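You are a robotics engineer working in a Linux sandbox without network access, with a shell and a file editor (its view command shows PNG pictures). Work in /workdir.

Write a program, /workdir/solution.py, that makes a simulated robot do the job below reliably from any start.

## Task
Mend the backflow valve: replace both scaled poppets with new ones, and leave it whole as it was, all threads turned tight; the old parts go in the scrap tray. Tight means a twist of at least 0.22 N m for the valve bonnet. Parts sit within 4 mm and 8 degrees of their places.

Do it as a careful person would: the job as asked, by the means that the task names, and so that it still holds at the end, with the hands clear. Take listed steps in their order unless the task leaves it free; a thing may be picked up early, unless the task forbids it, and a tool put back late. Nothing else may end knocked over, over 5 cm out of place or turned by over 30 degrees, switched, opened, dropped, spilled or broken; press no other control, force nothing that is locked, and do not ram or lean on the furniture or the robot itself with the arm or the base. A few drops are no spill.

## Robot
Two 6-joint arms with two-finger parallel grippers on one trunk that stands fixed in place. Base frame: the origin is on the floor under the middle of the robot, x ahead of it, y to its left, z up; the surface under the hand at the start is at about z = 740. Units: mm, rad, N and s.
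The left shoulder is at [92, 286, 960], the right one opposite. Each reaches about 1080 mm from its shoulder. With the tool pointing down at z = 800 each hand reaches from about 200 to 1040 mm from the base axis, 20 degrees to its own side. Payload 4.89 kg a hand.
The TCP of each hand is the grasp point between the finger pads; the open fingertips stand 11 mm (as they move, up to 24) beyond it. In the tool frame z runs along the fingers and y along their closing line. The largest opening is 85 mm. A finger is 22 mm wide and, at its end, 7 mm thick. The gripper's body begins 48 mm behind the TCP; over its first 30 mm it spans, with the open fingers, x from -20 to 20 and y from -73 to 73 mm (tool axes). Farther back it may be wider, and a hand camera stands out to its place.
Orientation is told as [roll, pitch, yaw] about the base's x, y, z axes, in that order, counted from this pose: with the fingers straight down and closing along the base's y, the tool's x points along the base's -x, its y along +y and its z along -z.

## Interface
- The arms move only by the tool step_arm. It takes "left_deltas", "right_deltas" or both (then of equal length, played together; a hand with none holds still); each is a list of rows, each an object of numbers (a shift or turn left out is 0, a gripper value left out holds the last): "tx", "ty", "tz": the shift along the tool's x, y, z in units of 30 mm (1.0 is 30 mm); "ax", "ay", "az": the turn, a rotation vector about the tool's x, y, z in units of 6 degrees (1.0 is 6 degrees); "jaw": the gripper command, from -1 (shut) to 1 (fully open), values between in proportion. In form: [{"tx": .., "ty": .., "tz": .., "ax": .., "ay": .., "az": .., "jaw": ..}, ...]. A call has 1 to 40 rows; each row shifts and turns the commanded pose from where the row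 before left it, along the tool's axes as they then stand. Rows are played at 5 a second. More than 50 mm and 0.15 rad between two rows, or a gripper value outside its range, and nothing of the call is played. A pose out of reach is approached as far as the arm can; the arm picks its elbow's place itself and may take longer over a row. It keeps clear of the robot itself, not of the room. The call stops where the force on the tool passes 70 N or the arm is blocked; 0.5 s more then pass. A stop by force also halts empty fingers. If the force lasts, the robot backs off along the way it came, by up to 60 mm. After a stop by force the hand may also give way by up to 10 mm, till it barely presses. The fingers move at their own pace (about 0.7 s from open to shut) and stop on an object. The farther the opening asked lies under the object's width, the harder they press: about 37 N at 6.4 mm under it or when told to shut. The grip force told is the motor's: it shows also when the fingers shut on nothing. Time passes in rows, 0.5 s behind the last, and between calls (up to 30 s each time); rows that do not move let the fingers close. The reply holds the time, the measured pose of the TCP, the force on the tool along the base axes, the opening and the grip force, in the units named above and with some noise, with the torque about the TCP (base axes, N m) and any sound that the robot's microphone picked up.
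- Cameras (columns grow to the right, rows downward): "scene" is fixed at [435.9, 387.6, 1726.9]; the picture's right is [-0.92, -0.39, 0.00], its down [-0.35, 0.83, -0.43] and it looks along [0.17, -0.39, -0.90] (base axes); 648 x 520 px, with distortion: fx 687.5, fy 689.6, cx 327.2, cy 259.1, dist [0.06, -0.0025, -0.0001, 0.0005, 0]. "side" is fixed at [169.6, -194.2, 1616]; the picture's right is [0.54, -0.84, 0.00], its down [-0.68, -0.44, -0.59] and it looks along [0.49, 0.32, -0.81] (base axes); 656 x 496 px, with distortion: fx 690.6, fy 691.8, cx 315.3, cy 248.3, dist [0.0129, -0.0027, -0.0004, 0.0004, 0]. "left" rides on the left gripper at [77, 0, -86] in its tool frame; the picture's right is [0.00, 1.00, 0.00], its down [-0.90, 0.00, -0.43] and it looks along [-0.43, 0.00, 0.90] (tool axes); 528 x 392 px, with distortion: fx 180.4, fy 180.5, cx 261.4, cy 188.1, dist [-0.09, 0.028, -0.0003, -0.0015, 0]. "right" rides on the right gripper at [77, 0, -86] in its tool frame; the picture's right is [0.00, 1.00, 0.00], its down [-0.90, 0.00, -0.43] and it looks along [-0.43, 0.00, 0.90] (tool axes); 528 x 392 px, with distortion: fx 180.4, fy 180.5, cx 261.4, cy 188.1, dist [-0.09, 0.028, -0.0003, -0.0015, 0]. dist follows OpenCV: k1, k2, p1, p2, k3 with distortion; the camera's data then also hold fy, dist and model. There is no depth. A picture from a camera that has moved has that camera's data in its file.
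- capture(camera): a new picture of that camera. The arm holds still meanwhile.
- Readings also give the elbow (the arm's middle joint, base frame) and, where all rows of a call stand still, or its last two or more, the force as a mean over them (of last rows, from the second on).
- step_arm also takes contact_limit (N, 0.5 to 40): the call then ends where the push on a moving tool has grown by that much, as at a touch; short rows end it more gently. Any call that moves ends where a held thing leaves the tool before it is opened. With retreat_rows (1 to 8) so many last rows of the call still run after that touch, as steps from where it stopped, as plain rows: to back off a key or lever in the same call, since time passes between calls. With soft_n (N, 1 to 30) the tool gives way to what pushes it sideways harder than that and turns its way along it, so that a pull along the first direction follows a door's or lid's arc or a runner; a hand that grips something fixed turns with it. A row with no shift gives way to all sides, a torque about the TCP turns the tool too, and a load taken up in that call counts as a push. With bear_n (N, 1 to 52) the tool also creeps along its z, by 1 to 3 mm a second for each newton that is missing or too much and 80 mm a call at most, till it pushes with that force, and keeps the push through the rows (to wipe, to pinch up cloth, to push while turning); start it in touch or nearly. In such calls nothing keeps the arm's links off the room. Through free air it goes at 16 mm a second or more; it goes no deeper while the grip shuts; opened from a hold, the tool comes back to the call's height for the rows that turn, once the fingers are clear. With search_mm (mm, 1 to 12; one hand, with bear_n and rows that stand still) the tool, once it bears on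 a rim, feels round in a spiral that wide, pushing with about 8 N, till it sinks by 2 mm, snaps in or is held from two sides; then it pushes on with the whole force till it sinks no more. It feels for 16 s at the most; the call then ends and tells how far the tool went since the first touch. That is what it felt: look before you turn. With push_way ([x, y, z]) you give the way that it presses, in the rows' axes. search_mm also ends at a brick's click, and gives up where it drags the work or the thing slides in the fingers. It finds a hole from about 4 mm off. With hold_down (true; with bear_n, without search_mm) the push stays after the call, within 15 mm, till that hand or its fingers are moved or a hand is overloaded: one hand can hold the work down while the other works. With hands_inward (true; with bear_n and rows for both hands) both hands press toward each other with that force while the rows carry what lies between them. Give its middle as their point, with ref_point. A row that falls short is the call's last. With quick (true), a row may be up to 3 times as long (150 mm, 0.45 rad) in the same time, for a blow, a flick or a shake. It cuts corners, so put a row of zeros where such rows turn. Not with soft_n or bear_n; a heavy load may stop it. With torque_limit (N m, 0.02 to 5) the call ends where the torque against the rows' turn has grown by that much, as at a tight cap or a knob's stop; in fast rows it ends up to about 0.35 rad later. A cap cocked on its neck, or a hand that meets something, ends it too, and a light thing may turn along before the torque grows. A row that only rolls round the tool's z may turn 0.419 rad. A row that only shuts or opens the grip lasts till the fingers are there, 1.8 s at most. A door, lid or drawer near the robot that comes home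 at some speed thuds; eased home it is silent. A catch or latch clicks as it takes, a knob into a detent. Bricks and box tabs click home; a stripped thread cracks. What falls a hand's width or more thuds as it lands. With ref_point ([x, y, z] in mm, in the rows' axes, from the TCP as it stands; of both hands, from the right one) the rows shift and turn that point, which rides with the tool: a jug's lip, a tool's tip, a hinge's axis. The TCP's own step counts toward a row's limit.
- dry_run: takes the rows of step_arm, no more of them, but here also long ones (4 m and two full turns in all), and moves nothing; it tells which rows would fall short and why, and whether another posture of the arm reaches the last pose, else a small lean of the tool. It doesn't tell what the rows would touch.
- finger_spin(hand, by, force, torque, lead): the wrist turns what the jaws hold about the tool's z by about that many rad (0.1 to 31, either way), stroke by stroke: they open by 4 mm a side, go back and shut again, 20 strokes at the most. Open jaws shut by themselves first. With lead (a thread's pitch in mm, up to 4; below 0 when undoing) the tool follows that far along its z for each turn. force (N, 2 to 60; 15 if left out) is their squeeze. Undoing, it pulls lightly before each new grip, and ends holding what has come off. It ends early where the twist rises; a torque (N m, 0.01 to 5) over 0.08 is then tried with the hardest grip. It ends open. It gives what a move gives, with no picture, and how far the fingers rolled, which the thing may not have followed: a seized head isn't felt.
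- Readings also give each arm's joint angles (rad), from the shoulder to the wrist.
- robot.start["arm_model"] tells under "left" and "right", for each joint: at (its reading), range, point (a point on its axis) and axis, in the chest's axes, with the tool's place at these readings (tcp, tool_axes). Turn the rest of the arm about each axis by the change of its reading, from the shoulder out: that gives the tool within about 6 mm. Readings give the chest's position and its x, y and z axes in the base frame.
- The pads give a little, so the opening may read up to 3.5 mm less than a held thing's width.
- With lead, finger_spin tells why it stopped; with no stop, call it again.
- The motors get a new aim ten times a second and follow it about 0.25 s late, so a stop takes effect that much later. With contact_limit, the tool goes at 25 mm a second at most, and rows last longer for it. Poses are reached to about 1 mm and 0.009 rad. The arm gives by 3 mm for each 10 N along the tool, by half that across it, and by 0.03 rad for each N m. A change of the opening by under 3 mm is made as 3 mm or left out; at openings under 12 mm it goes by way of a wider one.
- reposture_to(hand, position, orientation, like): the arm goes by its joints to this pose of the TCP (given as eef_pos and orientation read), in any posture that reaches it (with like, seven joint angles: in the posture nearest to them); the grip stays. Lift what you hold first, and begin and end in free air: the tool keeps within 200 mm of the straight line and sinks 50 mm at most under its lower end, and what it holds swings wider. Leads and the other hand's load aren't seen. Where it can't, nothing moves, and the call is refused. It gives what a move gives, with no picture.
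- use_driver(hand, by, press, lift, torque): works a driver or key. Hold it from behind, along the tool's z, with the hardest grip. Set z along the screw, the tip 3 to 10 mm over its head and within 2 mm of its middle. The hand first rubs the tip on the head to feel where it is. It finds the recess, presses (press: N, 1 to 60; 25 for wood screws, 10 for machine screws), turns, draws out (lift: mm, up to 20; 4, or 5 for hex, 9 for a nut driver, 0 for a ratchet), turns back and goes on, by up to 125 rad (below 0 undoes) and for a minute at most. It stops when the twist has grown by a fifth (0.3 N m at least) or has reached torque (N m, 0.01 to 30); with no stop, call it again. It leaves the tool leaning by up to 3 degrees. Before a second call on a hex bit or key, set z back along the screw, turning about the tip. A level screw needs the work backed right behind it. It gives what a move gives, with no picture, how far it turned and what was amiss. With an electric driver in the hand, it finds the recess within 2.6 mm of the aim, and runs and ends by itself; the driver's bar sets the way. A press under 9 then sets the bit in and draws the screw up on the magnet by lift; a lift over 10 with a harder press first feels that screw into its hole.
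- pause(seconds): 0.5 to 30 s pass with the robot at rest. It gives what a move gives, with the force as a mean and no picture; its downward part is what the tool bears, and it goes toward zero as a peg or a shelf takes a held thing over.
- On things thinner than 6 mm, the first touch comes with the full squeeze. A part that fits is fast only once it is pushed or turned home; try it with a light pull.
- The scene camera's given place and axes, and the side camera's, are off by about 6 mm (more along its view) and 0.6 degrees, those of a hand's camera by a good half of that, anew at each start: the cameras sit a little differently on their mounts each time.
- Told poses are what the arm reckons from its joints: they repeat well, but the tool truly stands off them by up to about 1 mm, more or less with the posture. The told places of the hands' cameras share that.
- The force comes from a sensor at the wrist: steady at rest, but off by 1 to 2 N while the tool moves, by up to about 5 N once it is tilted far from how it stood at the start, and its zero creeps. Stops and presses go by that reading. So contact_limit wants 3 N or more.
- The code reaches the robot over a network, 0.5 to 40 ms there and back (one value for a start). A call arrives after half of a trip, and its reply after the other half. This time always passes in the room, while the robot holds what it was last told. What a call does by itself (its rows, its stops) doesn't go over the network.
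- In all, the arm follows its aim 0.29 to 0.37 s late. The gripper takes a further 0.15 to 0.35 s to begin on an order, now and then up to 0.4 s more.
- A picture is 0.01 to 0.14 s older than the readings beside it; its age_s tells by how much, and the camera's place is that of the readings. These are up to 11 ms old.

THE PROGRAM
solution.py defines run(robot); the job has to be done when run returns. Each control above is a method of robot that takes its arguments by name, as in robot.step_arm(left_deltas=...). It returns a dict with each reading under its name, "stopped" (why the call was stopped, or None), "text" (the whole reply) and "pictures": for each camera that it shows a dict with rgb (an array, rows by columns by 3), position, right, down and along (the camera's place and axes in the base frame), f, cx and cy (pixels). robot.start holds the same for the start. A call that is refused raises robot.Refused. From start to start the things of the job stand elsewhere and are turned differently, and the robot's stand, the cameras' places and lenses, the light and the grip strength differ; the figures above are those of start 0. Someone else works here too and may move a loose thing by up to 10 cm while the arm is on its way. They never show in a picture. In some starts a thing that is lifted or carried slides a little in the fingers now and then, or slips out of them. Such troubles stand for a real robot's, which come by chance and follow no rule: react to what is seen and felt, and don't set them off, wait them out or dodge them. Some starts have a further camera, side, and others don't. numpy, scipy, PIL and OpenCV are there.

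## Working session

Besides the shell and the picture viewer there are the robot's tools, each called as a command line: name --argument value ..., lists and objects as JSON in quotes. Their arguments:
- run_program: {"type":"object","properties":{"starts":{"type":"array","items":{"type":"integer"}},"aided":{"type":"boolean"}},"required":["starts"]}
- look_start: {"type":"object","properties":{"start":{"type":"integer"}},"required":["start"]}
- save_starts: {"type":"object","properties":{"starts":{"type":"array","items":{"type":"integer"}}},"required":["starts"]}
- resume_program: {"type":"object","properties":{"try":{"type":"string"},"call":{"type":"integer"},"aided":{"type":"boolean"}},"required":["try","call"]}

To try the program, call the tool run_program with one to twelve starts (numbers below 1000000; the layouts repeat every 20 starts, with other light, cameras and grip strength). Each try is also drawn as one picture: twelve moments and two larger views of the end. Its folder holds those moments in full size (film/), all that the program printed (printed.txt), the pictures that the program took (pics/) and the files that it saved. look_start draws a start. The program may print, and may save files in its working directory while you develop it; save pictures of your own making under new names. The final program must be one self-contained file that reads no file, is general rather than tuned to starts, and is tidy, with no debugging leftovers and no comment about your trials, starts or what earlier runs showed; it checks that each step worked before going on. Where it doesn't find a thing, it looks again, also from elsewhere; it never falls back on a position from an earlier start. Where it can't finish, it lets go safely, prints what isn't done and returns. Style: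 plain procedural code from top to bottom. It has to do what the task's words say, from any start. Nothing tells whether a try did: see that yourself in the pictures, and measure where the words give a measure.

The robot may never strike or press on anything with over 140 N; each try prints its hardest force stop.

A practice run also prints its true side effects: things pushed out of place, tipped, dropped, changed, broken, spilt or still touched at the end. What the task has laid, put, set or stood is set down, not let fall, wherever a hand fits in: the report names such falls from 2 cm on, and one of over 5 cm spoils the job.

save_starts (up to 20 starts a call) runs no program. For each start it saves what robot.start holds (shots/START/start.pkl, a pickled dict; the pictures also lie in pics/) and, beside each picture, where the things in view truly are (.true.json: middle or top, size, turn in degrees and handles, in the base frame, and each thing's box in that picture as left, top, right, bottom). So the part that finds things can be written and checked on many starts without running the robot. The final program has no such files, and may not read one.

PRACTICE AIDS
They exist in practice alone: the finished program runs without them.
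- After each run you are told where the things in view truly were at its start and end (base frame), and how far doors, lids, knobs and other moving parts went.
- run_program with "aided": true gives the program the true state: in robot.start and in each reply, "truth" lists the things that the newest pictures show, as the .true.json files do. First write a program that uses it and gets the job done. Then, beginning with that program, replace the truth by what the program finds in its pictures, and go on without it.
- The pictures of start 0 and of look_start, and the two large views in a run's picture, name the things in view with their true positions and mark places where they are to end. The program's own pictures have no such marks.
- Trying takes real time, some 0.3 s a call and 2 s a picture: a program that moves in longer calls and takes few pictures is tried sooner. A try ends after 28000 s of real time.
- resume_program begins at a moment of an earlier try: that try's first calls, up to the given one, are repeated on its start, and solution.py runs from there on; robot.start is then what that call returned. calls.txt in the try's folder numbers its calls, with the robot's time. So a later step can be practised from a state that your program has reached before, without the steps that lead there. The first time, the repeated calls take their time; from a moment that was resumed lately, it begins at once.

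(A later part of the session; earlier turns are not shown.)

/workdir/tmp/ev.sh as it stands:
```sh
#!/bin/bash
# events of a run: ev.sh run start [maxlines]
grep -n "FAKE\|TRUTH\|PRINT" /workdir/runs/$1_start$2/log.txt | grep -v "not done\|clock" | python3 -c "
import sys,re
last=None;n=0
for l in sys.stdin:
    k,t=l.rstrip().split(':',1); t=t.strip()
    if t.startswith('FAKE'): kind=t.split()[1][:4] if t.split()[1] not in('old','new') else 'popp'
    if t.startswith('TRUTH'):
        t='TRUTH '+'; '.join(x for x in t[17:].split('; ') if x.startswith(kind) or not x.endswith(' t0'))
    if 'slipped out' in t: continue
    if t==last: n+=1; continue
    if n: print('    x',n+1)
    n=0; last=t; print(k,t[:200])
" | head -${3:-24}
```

```bash
cd /workdir; sed -n 1112,1200p runs/020_start1/log.txt | cut -c1-210
```

```text
#838  l 1175.5 p [644.9, 30.8, 838.3] o [0.0, -0.08, -0.001] j 0.403 F [0.0, 0.0, -0.5] T -0.01 w 64.8 | 
#839  l 1177.1 p [644.8, 30.8, 939.0] o [0.0, -0.08, -0.001] j 0.403 F [0.1, 0.0, -1.2] T -0.03 w 64.8 | 
   FAKE bonnet plate [ 52. 106.]
#840 lose l 1180.7 p [644.8, 30.7, 938.8] o [0.0, -0.08, -0.001] j 0.403 F [0.2, 0.1, -0.9] T -0.03 w 64.8 | 
   TRUTH after drop popp [-90, -34, 34] t0; popp [-151, 128, 11] t99; spri [-188, 137, 20] t0; reta [-151, -87, 6] t180; bonn [0, 39, 91] t0; bonn [94, 28, 23] t99; popp [-199, -23, 34] t0
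PRINT the bonnet slipped out of the fingers
#842 _table>take_off_valve>valve_views>travel l 1182.3 p [595.9, -75.6, 938.8] o [0.002, 0.005, -0.002] j 0.56 F [0.2, 0.1, -0.6] T -0.01 w 85.2 | 
#843 PIC 239 left take_from_table>take_off_valve>valve_views
#844 _table>take_off_valve>valve_views>travel l 1184.6 p [595.7, -75.5, 939.0] o [-0.003, 0.004, -2.902] j -2.339 F [0.4, -0.1, -0.7] T 0.0 w 85.2 | 
#845 _table>take_off_valve>valve_views>travel l 1185.5 p [595.7, -75.4, 939.0] o [-0.001, 0.003, -2.899] j -2.337 F [0.5, -0.3, -0.8] T 0.01 w 85.2 | 
#846 PIC 240 left take_from_table>take_off_valve>valve_views
#847 take_from_table>locate>travel l 1187.8 p [595.6, -75.3, 939.0] o [0.0, 0.003, -0.002] j 0.559 F [0.6, -0.2, -0.7] T -0.01 w 85.2 | 
#848 take_from_table>locate>travel l 1189.5 p [645.2, 30.7, 939.7] o [0.0, 0.003, -0.005] j 0.389 F [-0.1, -0.6, -0.6] T -0.01 w 85.2 | 
#849 PIC 241 left take_from_table>locate
   SIGHT bonnet 0 (array([662.8, -36.2, 767.9]), array([-21.6,  97.4,  35.1]), 'truth-d [-0.5 -0.2] z 763.0 tilt 99 yaw -106.0')
#850 take_from_table>locate>travel l 1191.1 p [688.9, -47.0, 939.5] o [0.0, 0.003, -0.005] j 0.461 F [0.4, 0.1, -0.7] T 0.0 w 85.2 | 
#851 PIC 242 left take_from_table>locate
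   SIGHT bonnet 0 (array([663.1, -36.6, 767.9]), array([-21.2,  97.4,  28.7]), 'truth-d [-0.9  0. ] z 763.0 tilt 99 yaw -106.0')
PRINT the bonnet has fallen over
#852 e_from_table>stand_up>take_fallen>travel l 1192.5 p [698.5, -50.2, 939.8] o [0.0, 0.003, -0.37] j 0.094 F [0.1, 0.1, -0.7] T -0.02 w 61.2 | 
#853 take_from_table>stand_up>take_fallen l 1193.3 p [698.6, -50.2, 939.7] o [0.0, 0.002, -0.369] j 0.098 F [0.0, 0.1, -0.3] T -0.02 w 61.2 | 
#854 take_from_table>stand_up>take_fallen l 1195.0 p [698.1, -50.2, 833.5] o [0.0, 0.002, -0.369] j 0.098 F [0.5, 0.0, -0.2] T 0.0 w 61.2 | 
#855 take_from_table>stand_up>take_fallen l 1199.0 p [698.7, -50.1, 774.8] o [-0.002, 0.003, -0.369] j 0.096 F [0.9, 0.2, -0.8] T -0.01 w 61.2 | stopped in row 17 (left hand): touch; .. the row's line, as far a
#856 take_from_table>stand_up>take_fallen l 1199.9 p [698.4, -50.1, 784.0] o [0.0, 0.002, -0.369] j 0.098 F [0.5, 0.1, -1.0] T -0.02 w 61.2 | 
#857 e>stand_up>take_fallen>try_lifting>grasp l 1202.0 p [698.3, -50.3, 784.2] o [-0.002, 0.002, -0.369] j 0.098 F [0.0, 0.0, -0.8] T -0.01 w 44.4 | 
   GRASP bonnet 0 44.4 [21.6 -0.  18.3]
#858 m_table>stand_up>take_fallen>try_lifting l 1203.4 p [698.2, -50.0, 800.5] o [-0.002, 0.002, -0.369] j 0.096 F [0.5, -0.6, -4.1] T -0.03 w 44.4 | 
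#859 take_from_table>stand_up>take_fallen l 1205.3 p [698.1, -49.9, 940.2] o [-0.002, 0.002, -0.369] j 0.096 F [0.3, -0.4, -4.2] T -0.02 w 44.4 | 
#860 _from_table>stand_up>put_on_table>travel l 1207.3 p [506.1, -50.3, 940.3] o [-0.002, 0.002, -0.369] j 0.236 F [0.4, -0.6, -3.7] T -0.01 w 44.4 | 
#861 _from_table>stand_up>put_on_table>travel l 1208.6 p [506.3, -50.4, 940.2] o [-0.002, 0.0, -1.571] j -0.967 F [0.6, 0.0, -3.6] T 0.0 w 44.4 | 
#862 _from_table>stand_up>put_on_table>travel l 1210.0 p [444.0, -67.9, 940.6] o [-0.002, 0.0, -1.569] j -0.883 F [0.5, 0.1, -4.0] T 0.0 w 44.4 | 
#863 PIC 243 left take_from_table>stand_up>put_on_table
   shows 1.0
#864 take_from_table>stand_up>put_on_table l 1210.9 p [444.6, -59.7, 940.7] o [-0.002, -0.001, -1.569] j -0.894 F [0.6, -0.5, -4.0] T -0.01 w 44.4 | 
#865 take_from_table>stand_up>put_on_table l 1212.5 p [444.6, -59.8, 806.2] o [-0.002, 0.0, -1.569] j -0.894 F [0.3, 0.0, -3.7] T 0.0 w 44.4 | 
#866 take_from_table>stand_up>put_on_table l 1214.7 p [444.3, -59.8, 784.2] o [-0.004, 0.0, -1.569] j -0.894 F [0.8, -0.2, -3.5] T 0.0 w 44.4 | stopped in row 8 (left hand): touch; .. the row's line, as far alo
#867 from_table>stand_up>put_on_table>release l 1216.1 p [444.3, -59.8, 784.3] o [-0.002, 0.0, -1.569] j -0.894 F [0.5, -0.3, -0.4] T 0.0 w 61.5 | 
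#868 take_from_table>stand_up>put_on_table l 1217.4 p [444.2, -59.5, 829.3] o [-0.002, 0.0, -1.569] j -0.894 F [0.3, -0.3, -1.0] T -0.02 w 61.5 | 
#869 take_from_table>stand_up>put_on_table l 1219.0 p [444.3, -59.9, 939.8] o [-0.002, 0.0, -1.569] j -0.894 F [-0.1, -0.3, -1.2] T -0.02 w 61.5 | 
#870 PIC 244 left take_from_table>stand_up>put_on_table
   SIGHT bonnet 0 (array([444.3, -21.8, 767.9]), array([-89.8,  97.4,  23.2]), 'truth-d [-0.4  0.6] z 763.0 tilt 99 yaw -175.0')
#871 take_from_table>locate>travel l 1220.7 p [444.2, -59.8, 939.5] o [-0.002, 0.0, 0.0] j 0.675 F [-0.1, -0.2, -1.0] T -0.01 w 61.5 | 
#872 take_from_table>locate>travel l 1221.5 p [444.4, -50.2, 939.6] o [-0.002, 0.0, -0.003] j 0.66 F [0.1, -0.6, -0.8] T 0.01 w 61.5 | 
#873 PIC 245 left take_from_table>locate
   SIGHT bonnet 0 (array([444. , -21.9, 767.9]), array([-90.3,  97.4,  27.8]), 'truth-d [0.2 0.7] z 763.0 tilt 99 yaw -175.0')
PRINT the bonnet has fallen over
#874 e_from_table>stand_up>take_fallen>travel l 1223.1 p [444.4, -50.3, 939.6] o [-0.003, 0.0, -1.575] j -0.913 F [0.1, -0.3, -0.6] T -0.02 w 61.5 | 
#875 e_from_table>stand_up>take_fallen>travel l 1224.0 p [443.9, -59.8, 940.2] o [0.005, 0.0, -1.579] j -0.902 F [0.2, -0.1, -0.6] T 0.0 w 61.5 | 
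#876 take_from_table>stand_up>take_fallen l 1224.8 p [443.8, -59.6, 939.7] o [0.003, 0.0, -1.578] j -0.902 F [0.4, 0.0, -0.5] T 0.0 w 61.5 | 
#877 take_from_table>stand_up>take_fallen l 1226.5 p [443.7, -59.5, 833.9] o [0.003, 0.0, -1.578] j -0.901 F [0.1, 0.0, -0.3] T 0.01 w 61.5 | 
#878 take_from_table>stand_up>take_fallen l 1230.5 p [443.9, -59.6, 769.7] o [0.003, 0.0, -1.578] j -0.901 F [0.0, 0.1, -0.4] T 0.01 w 61.5 | 
#879 e>stand_up>take_fallen>try_lifting>grasp l 1232.6 p [444.0, -59.6, 769.8] o [0.005, 0.0, -1.578] j -0.901 F [-0.7, 0.1, -0.2] T 0.0 w 44.7 | 
   GRASP bonnet 0 44.7 [21.5  0.   3.9]
#880 m_table>stand_up>take_fallen>try_lifting l 1234.0 p [443.5, -59.4, 785.5] o [0.003, 0.0, -1.578] j -0.902 F [0.2, 0.3, -4.4] T -0.02 w 44.7 | 
#881 take_from_table>stand_up>take_fallen l 1235.9 p [443.7, -59.3, 940.5] o [0.003, 0.0, -1.578] j -0.902 F [-0.2, -0.2, -4.5] T -0.03 w 44.7 | 
#882 _from_table>stand_up>put_on_table>travel l 1237.3 p [359.1, -52.3, 940.5] o [0.002, -0.002, -1.569] j -0.805 F [0.5, -0.4, -3.9] T -0.02 w 44.7 | 
#883 PIC 246 left take_from_table>stand_up>put_on_table
   shows 1.0
#884 take_from_table>stand_up>put_on_table l 1238.2 p [360.3, -43.3, 940.6] o [0.002, -0.002, -1.569] j -0.819 F [0.5, -0.2, -4.0] T 0.0 w 44.7 | 
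#885 take_from_table>stand_up>put_on_table l 1240.1 p [360.2, -43.3, 791.5] o [0.002, -0.002, -1.569] j -0.819 F [0.2, 0.0, -3.3] T -0.01 w 44.7 | 
#886 take_from_table>stand_up>put_on_table l 1242.2 p [360.3, -43.5, 770.0] o [0.002, -0.002, -1.569] j -0.819 F [0.1, 0.3, -3.5] T 0.0 w 44.7 | stopped in row 8 (left hand): touch; .. the row's line, as far al
#887 from_table>stand_up>put_on_table>release l 1243.6 p [360.3, -43.5, 770.0] o [0.002, -0.002, -1.569] j -0.819 F [0.1, 0.3, -0.2] T 0.0 w 62.4 | 
#888 take_from_table>stand_up>put_on_table l 1244.9 p [359.7, -43.2, 814.8] o [0.002, -0.002, -1.569] j -0.819 F [0.4, -0.1, -0.6] T -0.01 w 62.4 | 
#889 take_from_table>stand_up>put_on_table l 1246.5 p [360.2, -43.0, 939.8] o [0.002, -0.002, -1.569] j -0.819 F [0.0, 0.1, -0.7] T -0.02 w 62.4 | 
#890 PIC 247 left take_from_table>stand_up>put_on_table
   SIGHT bonnet 0 (array([360.2,  -5.4, 767.9]), array([-90.4,  97.4,  40. ]), 'truth-d [0.  0.2] z 763.0 tilt 99 yaw -175.0')
#891 take_from_table>locate>travel l 1248.2 p [360.2, -43.0, 939.7] o [0.004, -0.002, -0.004] j 0.749 F [0.4, -0.6, -1.0] T -0.01 w 62.4 | 
#892 take_from_table>locate>travel l 1249.0 p [360.2, -34.5, 940.0] o [0.002, -0.002, -0.004] j 0.737 F [0.0, -0.5, -0.8] T 0.0 w 62.4 | 
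#893 PIC 248 left take_from_table>locate
   SIGHT bonnet 0 (array([360.2,  -6. , 767.9]), array([-90.1,  97.4,  28. ]), 'truth-d [-0.1  0.7] z 763.0 tilt 99 yaw -175.0')
PRINT the bonnet has fallen over
#894 DRY every row is in reach
#895 e_from_table>stand_up>take_fallen>travel l 1250.7 p [360.2, -34.6, 939.9] o [0.002, -0.003, -1.573] j -0.834 F [0.2, -0.3, -0.7] T -0.01 w 62.4 | 
#896 e_from_table>stand_up>take_fallen>travel l 1251.9 p [360.0, -48.5, 939.6] o [0.002, -0.003, -1.573] j -0.815 F [0.3, 0.1, -0.7] T 0.0 w 62.4 | 
#897 take_from_table>stand_up>take_fallen l 1253.9 p [360.5, -48.8, 940.2] o [0.005, 0.956, -1.571] j -0.38 F [0.1, -3.5, -1.6] T -0.02 w 62.4 | 
#898 take_from_table>stand_up>take_fallen l 1255.6 p [360.1, -47.9, 831.6] o [0.002, 0.961, -1.573] j -0.379 F [-0.3, -3.9, -1.2] T -0.07 w 62.4 | 
#899 take_from_table>stand_up>take_fallen l 1258.4 p [360.1, -48.2, 795.7] o [0.006, 0.958, -1.569] j -0.379 F [-0.7, -3.7, -0.8] T -0.08 w 62.4 | stopped in row 12 (left hand): touch; .. the row's line, as far
#900 take_from_table>stand_up>take_fallen l 1259.3 p [360.1, -47.9, 805.3] o [0.002, 0.962, -1.573] j -0.379 F [-0.3, -3.5, -2.4] T -0.07 w 62.4 | 
PRINT the fingers met something beside the fallen bonnet
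#901 take_from_table>locate>travel l 1261.1 p [360.2, -48.4, 940.2] o [0.002, 0.962, -1.573] j -0.379 F [-0.4, -3.2, -2.5] T -0.1 w 62.4 | 
#902 take_from_table>locate>travel l 1263.2 p [359.6, -48.2, 940.3] o [0.0, 0.002, -1.573] j -0.813 F [0.2, 0.0, -0.8] T -0.01 w 62.4 | 
#903 take_from_table>locate>travel l 1264.6 p [359.6, -48.3, 940.3] o [0.002, 0.002, 0.002] j 0.759 F [-0.2, 0.1, -0.9] T 0.0 w 62.4 | 
#904 take_from_table>locate>travel l 1265.9 p [360.3, -34.6, 940.1] o [0.0, 0.002, 0.0] j 0.738 F [0.0, 0.0, -0.8] T 0.0 w 62.4 | 
#905 PIC 249 left take_from_table>locate
   SIGHT bonnet 0 (array([359.5,  -6. , 767.9]), array([-90. ,  97.4,  27.2]), 'truth-d [0.5 0.7] z 763.0 tilt 99 yaw -175.0')
PRINT the bonnet has fallen over
#906 DRY every row is in reach
#907 e_from_table>stand_up>take_fallen>travel l 1267.5 p [360.3, -34.6, 940.1] o [0.0, 0.0, -1.574] j -0.836 F [0.1, -0.5, -0.4] T -0.01 w 62.4 | 
#908 e_from_table>stand_up>take_fallen>travel l 1268.3 p [359.1, -43.5, 940.4] o [0.0, 0.002, -1.574] j -0.822 F [0.2, 0.1, -0.7] T 0.0 w 62.4 | 
```

```bash
cd /workdir; sed -n 258,420p runs/020_start6/log.txt | grep -v "travel\|PIC" | cut -c1-200
```

```text
   FAKE spring table [-121.  113.]
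#214 lose l 302.4 p [575.1, 172.0, 939.2] o [0.002, 0.002, -1.471] j -1.258 F [-0.4, 0.5, 0.6] T -0.01 w 45.1 | 
   TRUTH after drop popp [-146, -87, 34] t0; popp [-7, -281, 34] t0; spri [-125, 149, 10] t90; reta [-235, 19, 6] t0; bonn [0, 39, 91] t0; bonn [-152, 40, 29] t0
PRINT the spring slipped out of the fingers
   SIGHT spring 0 (array([574.4, 243.7, 749.5]), array([-96.2,  90. ,  30. ]), 'truth-d [-2.3  0.2] z 750.0 tilt 90 yaw -172.0')
   SIGHT spring 0 (array([575.2, 243.6, 749.5]), array([-94.,  90.,  30.]), 'truth-d [-3.8  0.3] z 750.0 tilt 90 yaw -172.0')
PRINT the spring has fallen over
#229 take_from_table>stand_up>take_fallen l 318.6 p [573.4, 219.7, 940.2] o [0.002, 0.002, -1.645] j -1.518 F [-0.1, 0.5, 0.1] T -0.03 w 42.4 | 
#230 take_from_table>stand_up>take_fallen l 320.2 p [573.6, 219.7, 830.9] o [0.0, 0.002, -1.637] j -1.51 F [-0.5, 0.2, 1.4] T -0.01 w 42.4 | 
#231 take_from_table>stand_up>take_fallen l 324.2 p [573.7, 219.6, 766.4] o [0.0, 0.002, -1.637] j -1.51 F [-0.5, 0.7, 0.6] T -0.02 w 42.4 | 
#232 e>stand_up>take_fallen>try_lifting>grasp l 326.3 p [573.7, 219.5, 766.4] o [0.0, 0.002, -1.637] j -1.51 F [-0.1, 0.7, 0.9] T -0.02 w 20.4 | 
   GRASP spring 0 20.4 [ 5.3  0.  16.9]
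#233 m_table>stand_up>take_fallen>try_lifting l 327.7 p [573.5, 219.6, 781.9] o [0.0, 0.002, -1.637] j -1.51 F [-0.3, 0.5, -0.4] T -0.04 w 20.4 | 
#234 take_from_table>stand_up>take_fallen l 329.5 p [573.3, 219.5, 940.3] o [0.0, 0.002, -1.637] j -1.51 F [-0.2, 0.1, 0.4] T -0.04 w 20.4 | 
   shows 1.0
#237 take_from_table>stand_up>put_on_table l 332.4 p [475.8, 164.9, 940.0] o [-0.002, 0.0, -1.571] j -1.3 F [-0.5, 0.0, 0.6] T -0.02 w 20.4 | 
#238 take_from_table>stand_up>put_on_table l 334.2 p [476.1, 165.2, 788.3] o [-0.002, 0.0, -1.572] j -1.3 F [-0.4, 0.0, 0.6] T -0.03 w 20.4 | 
#239 take_from_table>stand_up>put_on_table l 336.3 p [476.3, 165.2, 766.1] o [-0.002, 0.0, -1.572] j -1.3 F [-0.4, 0.4, 0.6] T -0.02 w 20.4 | stopped in row 8 (left hand): touch; .. the row's line, as
#240 from_table>stand_up>put_on_table>release l 337.5 p [476.2, 165.2, 766.1] o [-0.002, 0.0, -1.572] j -1.3 F [-1.1, -0.2, 0.7] T -0.03 w 39.9 | 
#241 take_from_table>stand_up>put_on_table l 338.7 p [475.9, 165.1, 811.3] o [-0.002, 0.0, -1.571] j -1.3 F [-0.3, 0.3, -0.2] T -0.02 w 39.9 | 
#242 take_from_table>stand_up>put_on_table l 340.3 p [476.0, 165.1, 939.3] o [-0.002, 0.0, -1.571] j -1.3 F [-0.4, 0.2, 0.5] T -0.02 w 39.9 | 
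   SIGHT spring 0 (array([477. , 185.4, 749.5]), array([-90.8,  90. ,  30. ]), 'truth-d [-0.7  3.6] z 750.0 tilt 90 yaw 180.0')
   SIGHT spring 0 (array([484.1, 186.9, 749.5]), array([-103.1,   90. ,   30. ]), 'truth-d [-3.5  1.6] z 750.0 tilt 90 yaw 180.0')
PRINT the spring has fallen over
#247 DRY every row is in reach
#250 take_from_table>stand_up>take_fallen l 347.9 p [473.7, 140.7, 940.3] o [0.0, 0.96, -1.799] j -0.864 F [0.4, -0.2, 1.0] T 0.12 w 42.8 | 
#251 take_from_table>stand_up>take_fallen l 349.5 p [473.5, 141.1, 830.0] o [-0.003, 0.96, -1.799] j -0.866 F [0.5, 0.4, 1.7] T 0.1 w 42.8 | 
#252 take_from_table>stand_up>take_fallen l 353.4 p [473.9, 141.3, 774.2] o [-0.002, 0.96, -1.799] j -0.866 F [0.4, 0.5, 1.0] T 0.06 w 42.8 | stopped in row 17 (left hand): touch; .. the row's line, a
#253 take_from_table>stand_up>take_fallen l 354.2 p [473.9, 141.4, 779.9] o [-0.004, 0.96, -1.801] j -0.867 F [0.5, 0.5, 0.8] T 0.07 w 42.8 | 
#254 e>stand_up>take_fallen>try_lifting>grasp l 355.8 p [474.1, 140.7, 782.2] o [-0.002, 0.963, -1.8] j -0.862 F [-1.3, 0.4, 9.1] T 0.06 w 0.0 | 
#255 e>stand_up>take_fallen>try_lifting>grasp l 357.6 p [474.1, 140.7, 782.5] o [-0.002, 0.963, -1.8] j -0.862 F [0.0, 0.3, 1.0] T 0.03 w 39.9 | 
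PRINT the fingers did not close on the spring
   SIGHT spring 0 (array([477.9, 187.8, 749.5]), array([-91.7,  90. ,  30. ]), 'truth-d [-0.3  0.2] z 750.0 tilt 90 yaw -180.0')
PRINT the spring has fallen over
#263 take_from_table>stand_up>take_fallen l 368.2 p [477.2, 164.0, 940.3] o [-0.002, -0.002, -1.602] j -1.332 F [-0.2, 0.5, 0.3] T -0.04 w 42.8 | 
#264 take_from_table>stand_up>take_fallen l 369.8 p [477.8, 164.0, 831.2] o [-0.002, -0.002, -1.602] j -1.332 F [-0.2, 0.3, 1.2] T -0.03 w 42.8 | 
#265 take_from_table>stand_up>take_fallen l 373.8 p [477.4, 164.4, 766.8] o [-0.002, -0.002, -1.602] j -1.332 F [-0.1, 0.0, 1.2] T -0.01 w 42.8 | 
#266 e>stand_up>take_fallen>try_lifting>grasp l 375.8 p [477.5, 164.5, 766.8] o [0.002, 0.0, -1.602] j -1.33 F [-0.5, 0.2, 1.3] T -0.02 w 20.4 | 
   GRASP spring 0 20.4 [ 4.7 -0.  17.3]
#267 m_table>stand_up>take_fallen>try_lifting l 377.2 p [477.6, 164.4, 782.3] o [0.002, 0.0, -1.602] j -1.33 F [-0.1, 0.3, -0.3] T -0.03 w 20.4 | 
#268 take_from_table>stand_up>take_fallen l 379.1 p [477.1, 163.9, 940.7] o [0.0, 0.002, -1.602] j -1.328 F [-0.3, 0.3, -0.1] T -0.03 w 20.4 | 
   shows 1.0
#271 take_from_table>stand_up>put_on_table l 381.9 p [568.6, 196.9, 940.2] o [-0.002, 0.0, -1.568] j -1.398 F [-0.4, -0.3, 0.7] T -0.02 w 20.4 | 
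#272 take_from_table>stand_up>put_on_table l 383.8 p [568.9, 197.2, 788.6] o [-0.002, 0.0, -1.568] j -1.4 F [-0.4, 0.2, 0.5] T -0.05 w 20.4 | 
#273 take_from_table>stand_up>put_on_table l 385.9 p [568.3, 197.3, 766.7] o [-0.002, 0.0, -1.568] j -1.398 F [-0.4, -0.4, 0.8] T -0.02 w 20.4 | stopped in row 8 (left hand): touch; .. the row's line,
#274 from_table>stand_up>put_on_table>release l 387.1 p [568.2, 197.3, 766.7] o [-0.002, 0.0, -1.568] j -1.398 F [-0.7, -0.1, 0.7] T -0.02 w 39.9 | 
#275 take_from_table>stand_up>put_on_table l 388.3 p [568.4, 197.2, 811.7] o [0.004, 0.0, -1.568] j -1.398 F [0.2, 0.2, 0.1] T -0.02 w 39.9 | 
#276 take_from_table>stand_up>put_on_table l 389.9 p [568.0, 196.9, 939.6] o [0.002, 0.0, -1.568] j -1.398 F [-0.6, 0.6, 0.2] T -0.03 w 39.9 | 
   SIGHT spring 0 (array([568.8, 218.4, 749.5]), array([-90.2,  90. ,  30. ]), 'truth-d [-0.7  2.6] z 750.0 tilt 90 yaw -180.0')
   SIGHT spring 0 (array([568.9, 218.1, 749.5]), array([-90.6,  90. ,  30. ]), 'truth-d [-0.7  2.9] z 750.0 tilt 90 yaw -180.0')
PRINT the spring has fallen over
#283 take_from_table>stand_up>take_fallen l 396.1 p [568.7, 194.6, 939.4] o [0.002, -0.001, -1.578] j -1.403 F [-0.7, 0.5, 0.6] T 0.0 w 42.8 | 
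#284 take_from_table>stand_up>take_fallen l 397.8 p [568.8, 194.2, 831.6] o [0.002, -0.001, -1.578] j -1.403 F [-0.2, 0.3, 0.7] T -0.03 w 42.8 | 
#285 take_from_table>stand_up>take_fallen l 401.8 p [569.3, 194.1, 766.7] o [0.002, -0.001, -1.578] j -1.403 F [-0.7, -0.4, 1.6] T -0.03 w 42.8 | 
#286 e>stand_up>take_fallen>try_lifting>grasp l 403.2 p [569.2, 194.1, 766.7] o [0.002, -0.002, -1.581] j -1.407 F [-0.7, 0.1, 1.5] T -0.02 w 20.4 | 
   GRASP spring 0 20.4 [ 5.3  0.  17.2]
#287 m_table>stand_up>take_fallen>try_lifting l 404.6 p [568.8, 194.0, 783.0] o [0.002, -0.002, -1.581] j -1.407 F [-0.5, -0.4, 0.5] T -0.03 w 20.4 | 
#288 take_from_table>stand_up>take_fallen l 406.4 p [568.3, 194.3, 940.7] o [0.002, -0.002, -1.581] j -1.407 F [-0.6, -0.1, -0.3] T -0.04 w 20.4 | 
   shows 1.0
#291 take_from_table>stand_up>put_on_table l 409.3 p [476.2, 164.7, 940.2] o [-0.002, 0.003, -1.575] j -1.3 F [-0.5, -0.8, 0.7] T -0.03 w 20.4 | 
#292 take_from_table>stand_up>put_on_table l 411.1 p [476.7, 165.1, 788.8] o [-0.002, 0.002, -1.575] j -1.302 F [-0.6, 0.0, 1.0] T -0.03 w 20.4 | 
#293 take_from_table>stand_up>put_on_table l 413.2 p [476.4, 165.1, 766.7] o [-0.002, 0.003, -1.575] j -1.3 F [-0.5, -0.1, 1.5] T -0.02 w 20.4 | stopped in row 8 (left hand): touch; .. the row's line,
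#294 from_table>stand_up>put_on_table>release l 414.4 p [476.4, 165.2, 766.7] o [-0.002, 0.003, -1.575] j -1.3 F [-0.5, 0.5, 1.3] T -0.02 w 39.9 | 
#295 take_from_table>stand_up>put_on_table l 415.6 p [476.2, 165.0, 811.8] o [-0.002, 0.003, -1.575] j -1.3 F [-0.7, 0.1, 0.0] T -0.03 w 39.9 | 
#296 take_from_table>stand_up>put_on_table l 417.3 p [475.8, 165.1, 939.7] o [-0.002, 0.003, -1.575] j -1.3 F [-0.6, -0.1, 0.2] T -0.04 w 39.9 | 
   SIGHT spring 0 (array([477.1, 189.3, 749.5]), array([-91.3,  90. ,  30. ]), 'truth-d [-0.6  2.7] z 750.0 tilt 90 yaw 180.0')
   SIGHT spring 0 (array([475. , 192.1, 749.5]), array([-75.8,  90. ,  30. ]), 'truth-d [-3.9 -0.8] z 750.0 tilt 90 yaw 180.0')
PRINT the spring has fallen over
#303 take_from_table>stand_up>take_fallen l 423.7 p [480.8, 168.4, 939.8] o [-0.002, 0.002, -1.325] j -1.063 F [-0.9, -0.4, 0.9] T -0.03 w 42.8 | 
#304 take_from_table>stand_up>take_fallen l 425.3 p [481.4, 169.0, 831.3] o [0.005, 0.0, -1.324] j -1.061 F [-1.0, 0.2, 0.9] T -0.02 w 42.8 | 
#305 take_from_table>stand_up>take_fallen l 429.3 p [481.5, 168.6, 766.8] o [0.005, 0.0, -1.324] j -1.061 F [-0.4, 0.4, 1.5] T -0.02 w 42.8 | 
#306 e>stand_up>take_fallen>try_lifting>grasp l 430.7 p [481.5, 168.6, 766.7] o [0.005, 0.0, -1.324] j -1.061 F [-0.6, -0.2, 1.5] T -0.02 w 20.4 | 
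   GRASP spring 0 20.4 [ 5.6 -0.  17.3]
#307 m_table>stand_up>take_fallen>try_lifting l 432.1 p [481.2, 168.7, 782.3] o [0.005, 0.0, -1.324] j -1.061 F [-0.5, 0.6, 0.2] T -0.02 w 20.4 | 
#308 take_from_table>stand_up>take_fallen l 433.9 p [481.0, 168.9, 940.4] o [0.005, 0.0, -1.324] j -1.061 F [-0.7, 0.1, -0.1] T -0.04 w 20.4 | 
   shows 1.0
#311 take_from_table>stand_up>put_on_table l 436.6 p [568.4, 196.4, 940.6] o [-0.002, -0.002, -1.567] j -1.398 F [-0.5, -0.7, 0.5] T -0.03 w 20.4 | 
#312 take_from_table>stand_up>put_on_table l 438.4 p [568.8, 196.8, 788.9] o [0.0, -0.002, -1.569] j -1.4 F [-0.7, 0.8, 1.3] T 0.0 w 19.9 | 
#313 take_from_table>stand_up>put_on_table l 440.6 p [569.0, 196.6, 766.1] o [-0.002, -0.002, -1.569] j -1.4 F [-0.7, -0.1, 1.4] T -0.03 w 19.9 | stopped in row 8 (left hand): touch; .. the row's line
#314 from_table>stand_up>put_on_table>release l 442.0 p [568.9, 196.6, 766.1] o [-0.002, -0.002, -1.569] j -1.4 F [-0.6, -0.3, 1.0] T -0.03 w 39.7 | 
#315 take_from_table>stand_up>put_on_table l 443.2 p [568.6, 196.8, 810.9] o [0.0, -0.002, -1.567] j -1.398 F [-0.5, 0.2, 0.4] T -0.03 w 39.7 | 
#316 take_from_table>stand_up>put_on_table l 444.8 p [568.1, 196.6, 940.0] o [-0.002, -0.002, -1.569] j -1.398 F [-0.7, 0.3, 0.3] T -0.05 w 39.7 | 
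   SIGHT spring 0 (array([567.8, 218.4, 749.5]), array([-90.3,  90. ,  30. ]), 'truth-d [0.4 3.6] z 750.0 tilt 90 yaw -180.0')
   SIGHT spring 0 (array([567.7, 223.2, 749.5]), array([-88.5,  90. ,  30. ]), 'truth-d [-0.2 -1.2] z 750.0 tilt 90 yaw -180.0')
PRINT the spring has fallen over
#323 take_from_table>stand_up>take_fallen l 451.0 p [568.6, 199.1, 940.1] o [0.005, 0.002, -1.546] j -1.381 F [-0.5, -0.3, 0.6] T -0.05 w 42.8 | 
#324 take_from_table>stand_up>take_fallen l 452.6 p [568.8, 199.0, 830.6] o [0.0, 0.002, -1.546] j -1.381 F [-0.9, -0.2, 1.3] T -0.05 w 42.8 | 
#325 take_from_table>stand_up>take_fallen l 456.6 p [568.4, 199.5, 766.2] o [0.0, 0.002, -1.546] j -1.381 F [-0.5, 0.2, 1.6] T -0.01 w 42.8 | 
#326 e>stand_up>take_fallen>try_lifting>grasp l 458.1 p [568.4, 199.5, 766.2] o [0.0, 0.002, -1.546] j -1.381 F [-0.5, 0.6, 1.6] T -0.01 w 20.4 | 
   GRASP spring 0 20.4 [ 4.9 -0.  16.7]
#327 m_table>stand_up>take_fallen>try_lifting l 459.5 p [568.4, 199.0, 782.7] o [0.0, 0.002, -1.546] j -1.381 F [-0.5, 0.3, 0.1] T -0.04 w 20.4 | 
#328 take_from_table>stand_up>take_fallen l 461.3 p [568.0, 199.1, 940.5] o [0.0, 0.002, -1.546] j -1.381 F [-0.6, 0.2, 0.3] T -0.05 w 20.4 | 
   shows 1.0
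#331 take_from_table>stand_up>put_on_table l 464.1 p [475.6, 165.4, 940.0] o [-0.002, 0.0, -1.573] j -1.3 F [-0.6, -0.5, 0.8] T -0.03 w 20.4 | 
#332 take_from_table>stand_up>put_on_table l 466.0 p [476.2, 165.2, 788.7] o [0.0, -0.002, -1.573] j -1.3 F [-0.3, 0.0, 1.0] T -0.05 w 20.4 | 
#333 take_from_table>stand_up>put_on_table l 468.1 p [475.8, 164.9, 766.1] o [-0.002, -0.002, -1.573] j -1.3 F [-0.3, -0.2, 1.4] T -0.05 w 20.4 | stopped in row 8 (left hand): touch; .. the row's line
#334 from_table>stand_up>put_on_table>release l 469.3 p [475.8, 164.9, 766.1] o [-0.002, 0.0, -1.573] j -1.3 F [-0.2, -0.1, 1.1] T -0.04 w 39.9 | 
#335 take_from_table>stand_up>put_on_table l 470.5 p [476.2, 165.0, 811.1] o [-0.002, 0.0, -1.573] j -1.3 F [-0.8, -0.2, 0.4] T -0.03 w 39.9 | 
#336 take_from_table>stand_up>put_on_table l 472.1 p [476.0, 165.1, 940.3] o [-0.002, 0.0, -1.573] j -1.3 F [-0.8, 0.1, 0.4] T -0.02 w 39.9 | 
   SIGHT spring 0 (array([476.8, 184.8, 749.5]), array([-91.2,  90. ,  30. ]), 'truth-d [-0.4  3.2] z 750.0 tilt 90 yaw 180.0')
   SIGHT spring 0 None
   SIGHT spring 0 None
#343 take_from_table>locate>rest l 477.8 p [456.4, 164.6, 1050.3] o [0.0, -0.002, 0.003] j 0.288 F [-0.2, -0.1, 0.5] T -0.04 w 39.9 | 
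```

```bash
cd /workdir; for s in 0 2 3 5 7 9; do echo "=== $s"; tmp/ev.sh 020 $s 200 | awk '/plate/{f=1} f' | head -16; done; grep -n "70 N\|passed\|blocked" runs/020_start5/log.txt | cut -c1-260 | head
```

```text
=== 0
577 FAKE spring plate [ 40. 105.]
579 TRUTH spri [102, 99, 10] t90
593 PRINT the spring has fallen over
    x 2
627 PRINT the fingers met something beside the fallen spring
634 PRINT the spring has fallen over
    x 2
728 FAKE retainer plate [40. 35.]
730 TRUTH reta [38, 32, 12] t0
737 PRINT the retainer lies on the valve: lifting it off
745 PRINT the fingers did not close on the retainer
810 PRINT the retainer is not on the table
818 PRINT the fingers did not close on the retainer
825 PRINT the retainer lies on the valve: lifting it off
833 PRINT the fingers did not close on the retainer
898 PRINT the retainer is not on the table
=== 2
538 FAKE spring plate [ -40. -112.]
540 TRUTH spri [-81, -100, 10] t90
561 PRINT the spring has fallen over
    x 6
707 PRINT the spring does not stand
712 PRINT the spring has fallen over
    x 6
858 PRINT the spring does not stand
863 PRINT the spring has fallen over
    x 6
1009 PRINT the spring does not stand
1014 PRINT the spring has fallen over
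    x 6
1166 PRINT the spring does not stand
1171 PRINT the spring has fallen over
    x 6
=== 3
801 FAKE spring plate [ 40. -23.]
803 TRUTH spri [33, -25, 26] t180
810 PRINT the fingers did not close on the spring
817 PRINT the spring lies on the valve: lifting it off
825 PRINT the fingers did not close on the spring
894 PRINT the spring is not on the table
902 PRINT the fingers did not close on the spring
909 PRINT the spring lies on the valve: lifting it off
917 PRINT the fingers did not close on the spring
978 PRINT the spring is not on the table
986 PRINT the fingers did not close on the spring
993 PRINT the spring lies on the valve: lifting it off
1001 PRINT the fingers did not close on the spring
1062 PRINT the spring is not on the table
1063 PRINT stopped: the spring of chamber 1 could not be handled
1084 FAKE retainer plate [-40.  98.]
=== 5
596 FAKE spring plate [40. 56.]
598 TRUTH spri [42, 58, 26] t0
605 PRINT the spring lies on the valve: lifting it off
613 PRINT the fingers did not close on the spring
675 PRINT the spring is not on the table
683 PRINT the fingers did not close on the spring
755 PRINT the spring is not on the table
763 PRINT the fingers did not close on the spring
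835 PRINT the spring is not on the table
843 PRINT the fingers did not close on the spring
910 PRINT the spring is not on the table
918 PRINT the fingers did not close on the spring
919 PRINT stopped: the spring of chamber 1 could not be handled
993 FAKE bonnet plate [ -52. -100.]
995 TRUTH reta [-207, 49, 6] t180; bonn [0, 39, 91] t0; bonn [-102, -115, 23] t99
1009 PRINT the bonnet has fallen over
=== 7
977 FAKE retainer plate [-40. 111.]
979 TRUTH 
1031 FAKE bonnet plate [ -52. -103.]
1033 TRUTH 
1040 PRINT the bonnet lies on the valve: lifting it off
=== 9
518 FAKE spring plate [ -40. -104.]
520 TRUTH spri [-71, -70, 10] t90
534 PRINT the spring has fallen over
    x 2
627 FAKE retainer plate [ 40. -46.]
629 TRUTH spri [-130, -48, 20] t180; reta [37, -41, 12] t0
636 PRINT the fingers did not close on the retainer
643 PRINT the retainer lies on the valve: lifting it off
651 PRINT the fingers did not close on the retainer
712 PRINT the retainer is not on the table
720 PRINT the fingers did not close on the retainer
727 PRINT the retainer lies on the valve: lifting it off
793 FAKE bonnet plate [-52. 117.]
795 TRUTH spri [-130, -48, 20] t180; bonn [0, 40, 91] t0; bonn [-126, 184, 23] t99
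809 PRINT the bonnet has fallen over
266:#217 e>stand_up>take_fallen>try_lifting>grasp l 306.0 p [512.6, -25.0, 783.0] o [0.0, -0.002, -0.714] j -0.15 F [-0.8, 0.6, 5.0] T -0.01 w 0.0 | stops so far: 1, the hardest at 70 N / stopped in row 1 (left hand): the force on the tool passed its limit at 
267:#218 e>stand_up>take_fallen>try_lifting>grasp l 307.6 p [512.6, -25.0, 783.1] o [0.0, -0.002, -0.714] j -0.15 F [0.1, -0.3, -0.4] T 0.0 w 40.0 | stops so far: 1, the hardest at 70 N
269:#219 take_from_table>locate>travel l 309.5 p [511.9, -24.3, 941.2] o [0.0, -0.002, -0.716] j -0.15 F [0.2, 0.0, -0.1] T -0.02 w 40.0 | stops so far: 1, the hardest at 70 N
270:#220 take_from_table>locate>travel l 310.5 p [512.0, -24.4, 941.2] o [0.0, -0.002, -0.002] j 0.564 F [0.2, 0.0, 0.3] T -0.01 w 40.0 | stops so far: 1, the hardest at 70 N
271:#221 take_from_table>locate>travel l 311.3 p [509.4, -22.4, 940.3] o [0.0, -0.002, 0.007] j 0.572 F [0.4, -0.1, 0.0] T -0.04 w 40.0 | stops so far: 1, the hardest at 70 N
275:#223 e_from_table>stand_up>take_fallen>travel l 312.7 p [509.3, -22.4, 940.5] o [0.001, -0.002, 0.86] j 1.424 F [0.2, -0.3, -0.3] T -0.02 w 40.0 | stops so far: 1, the hardest at 70 N
276:#224 e_from_table>stand_up>take_fallen>travel l 314.1 p [506.5, -19.0, 940.7] o [0.002, -0.002, 0.866] j 1.429 F [0.6, -0.3, 0.1] T -0.02 w 61.9 | stops so far: 1, the hardest at 70 N
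277:#225 take_from_table>stand_up>take_fallen l 314.9 p [506.5, -19.0, 940.7] o [0.002, -0.002, 0.866] j 1.429 F [0.4, -0.3, -0.1] T -0.02 w 61.9 | stops so far: 1, the hardest at 70 N
278:#226 take_from_table>stand_up>take_fallen l 316.5 p [507.0, -19.2, 830.7] o [0.002, -0.002, 0.866] j 1.429 F [0.2, -0.2, 0.5] T 0.02 w 61.9 | stops so far: 1, the hardest at 70 N
279:#227 take_from_table>stand_up>take_fallen l 320.6 p [507.3, -19.5, 766.4] o [0.002, -0.002, 0.868] j 1.429 F [0.3, -0.2, 0.4] T 0.01 w 61.9 | stops so far: 1, the hardest at 70 N
```

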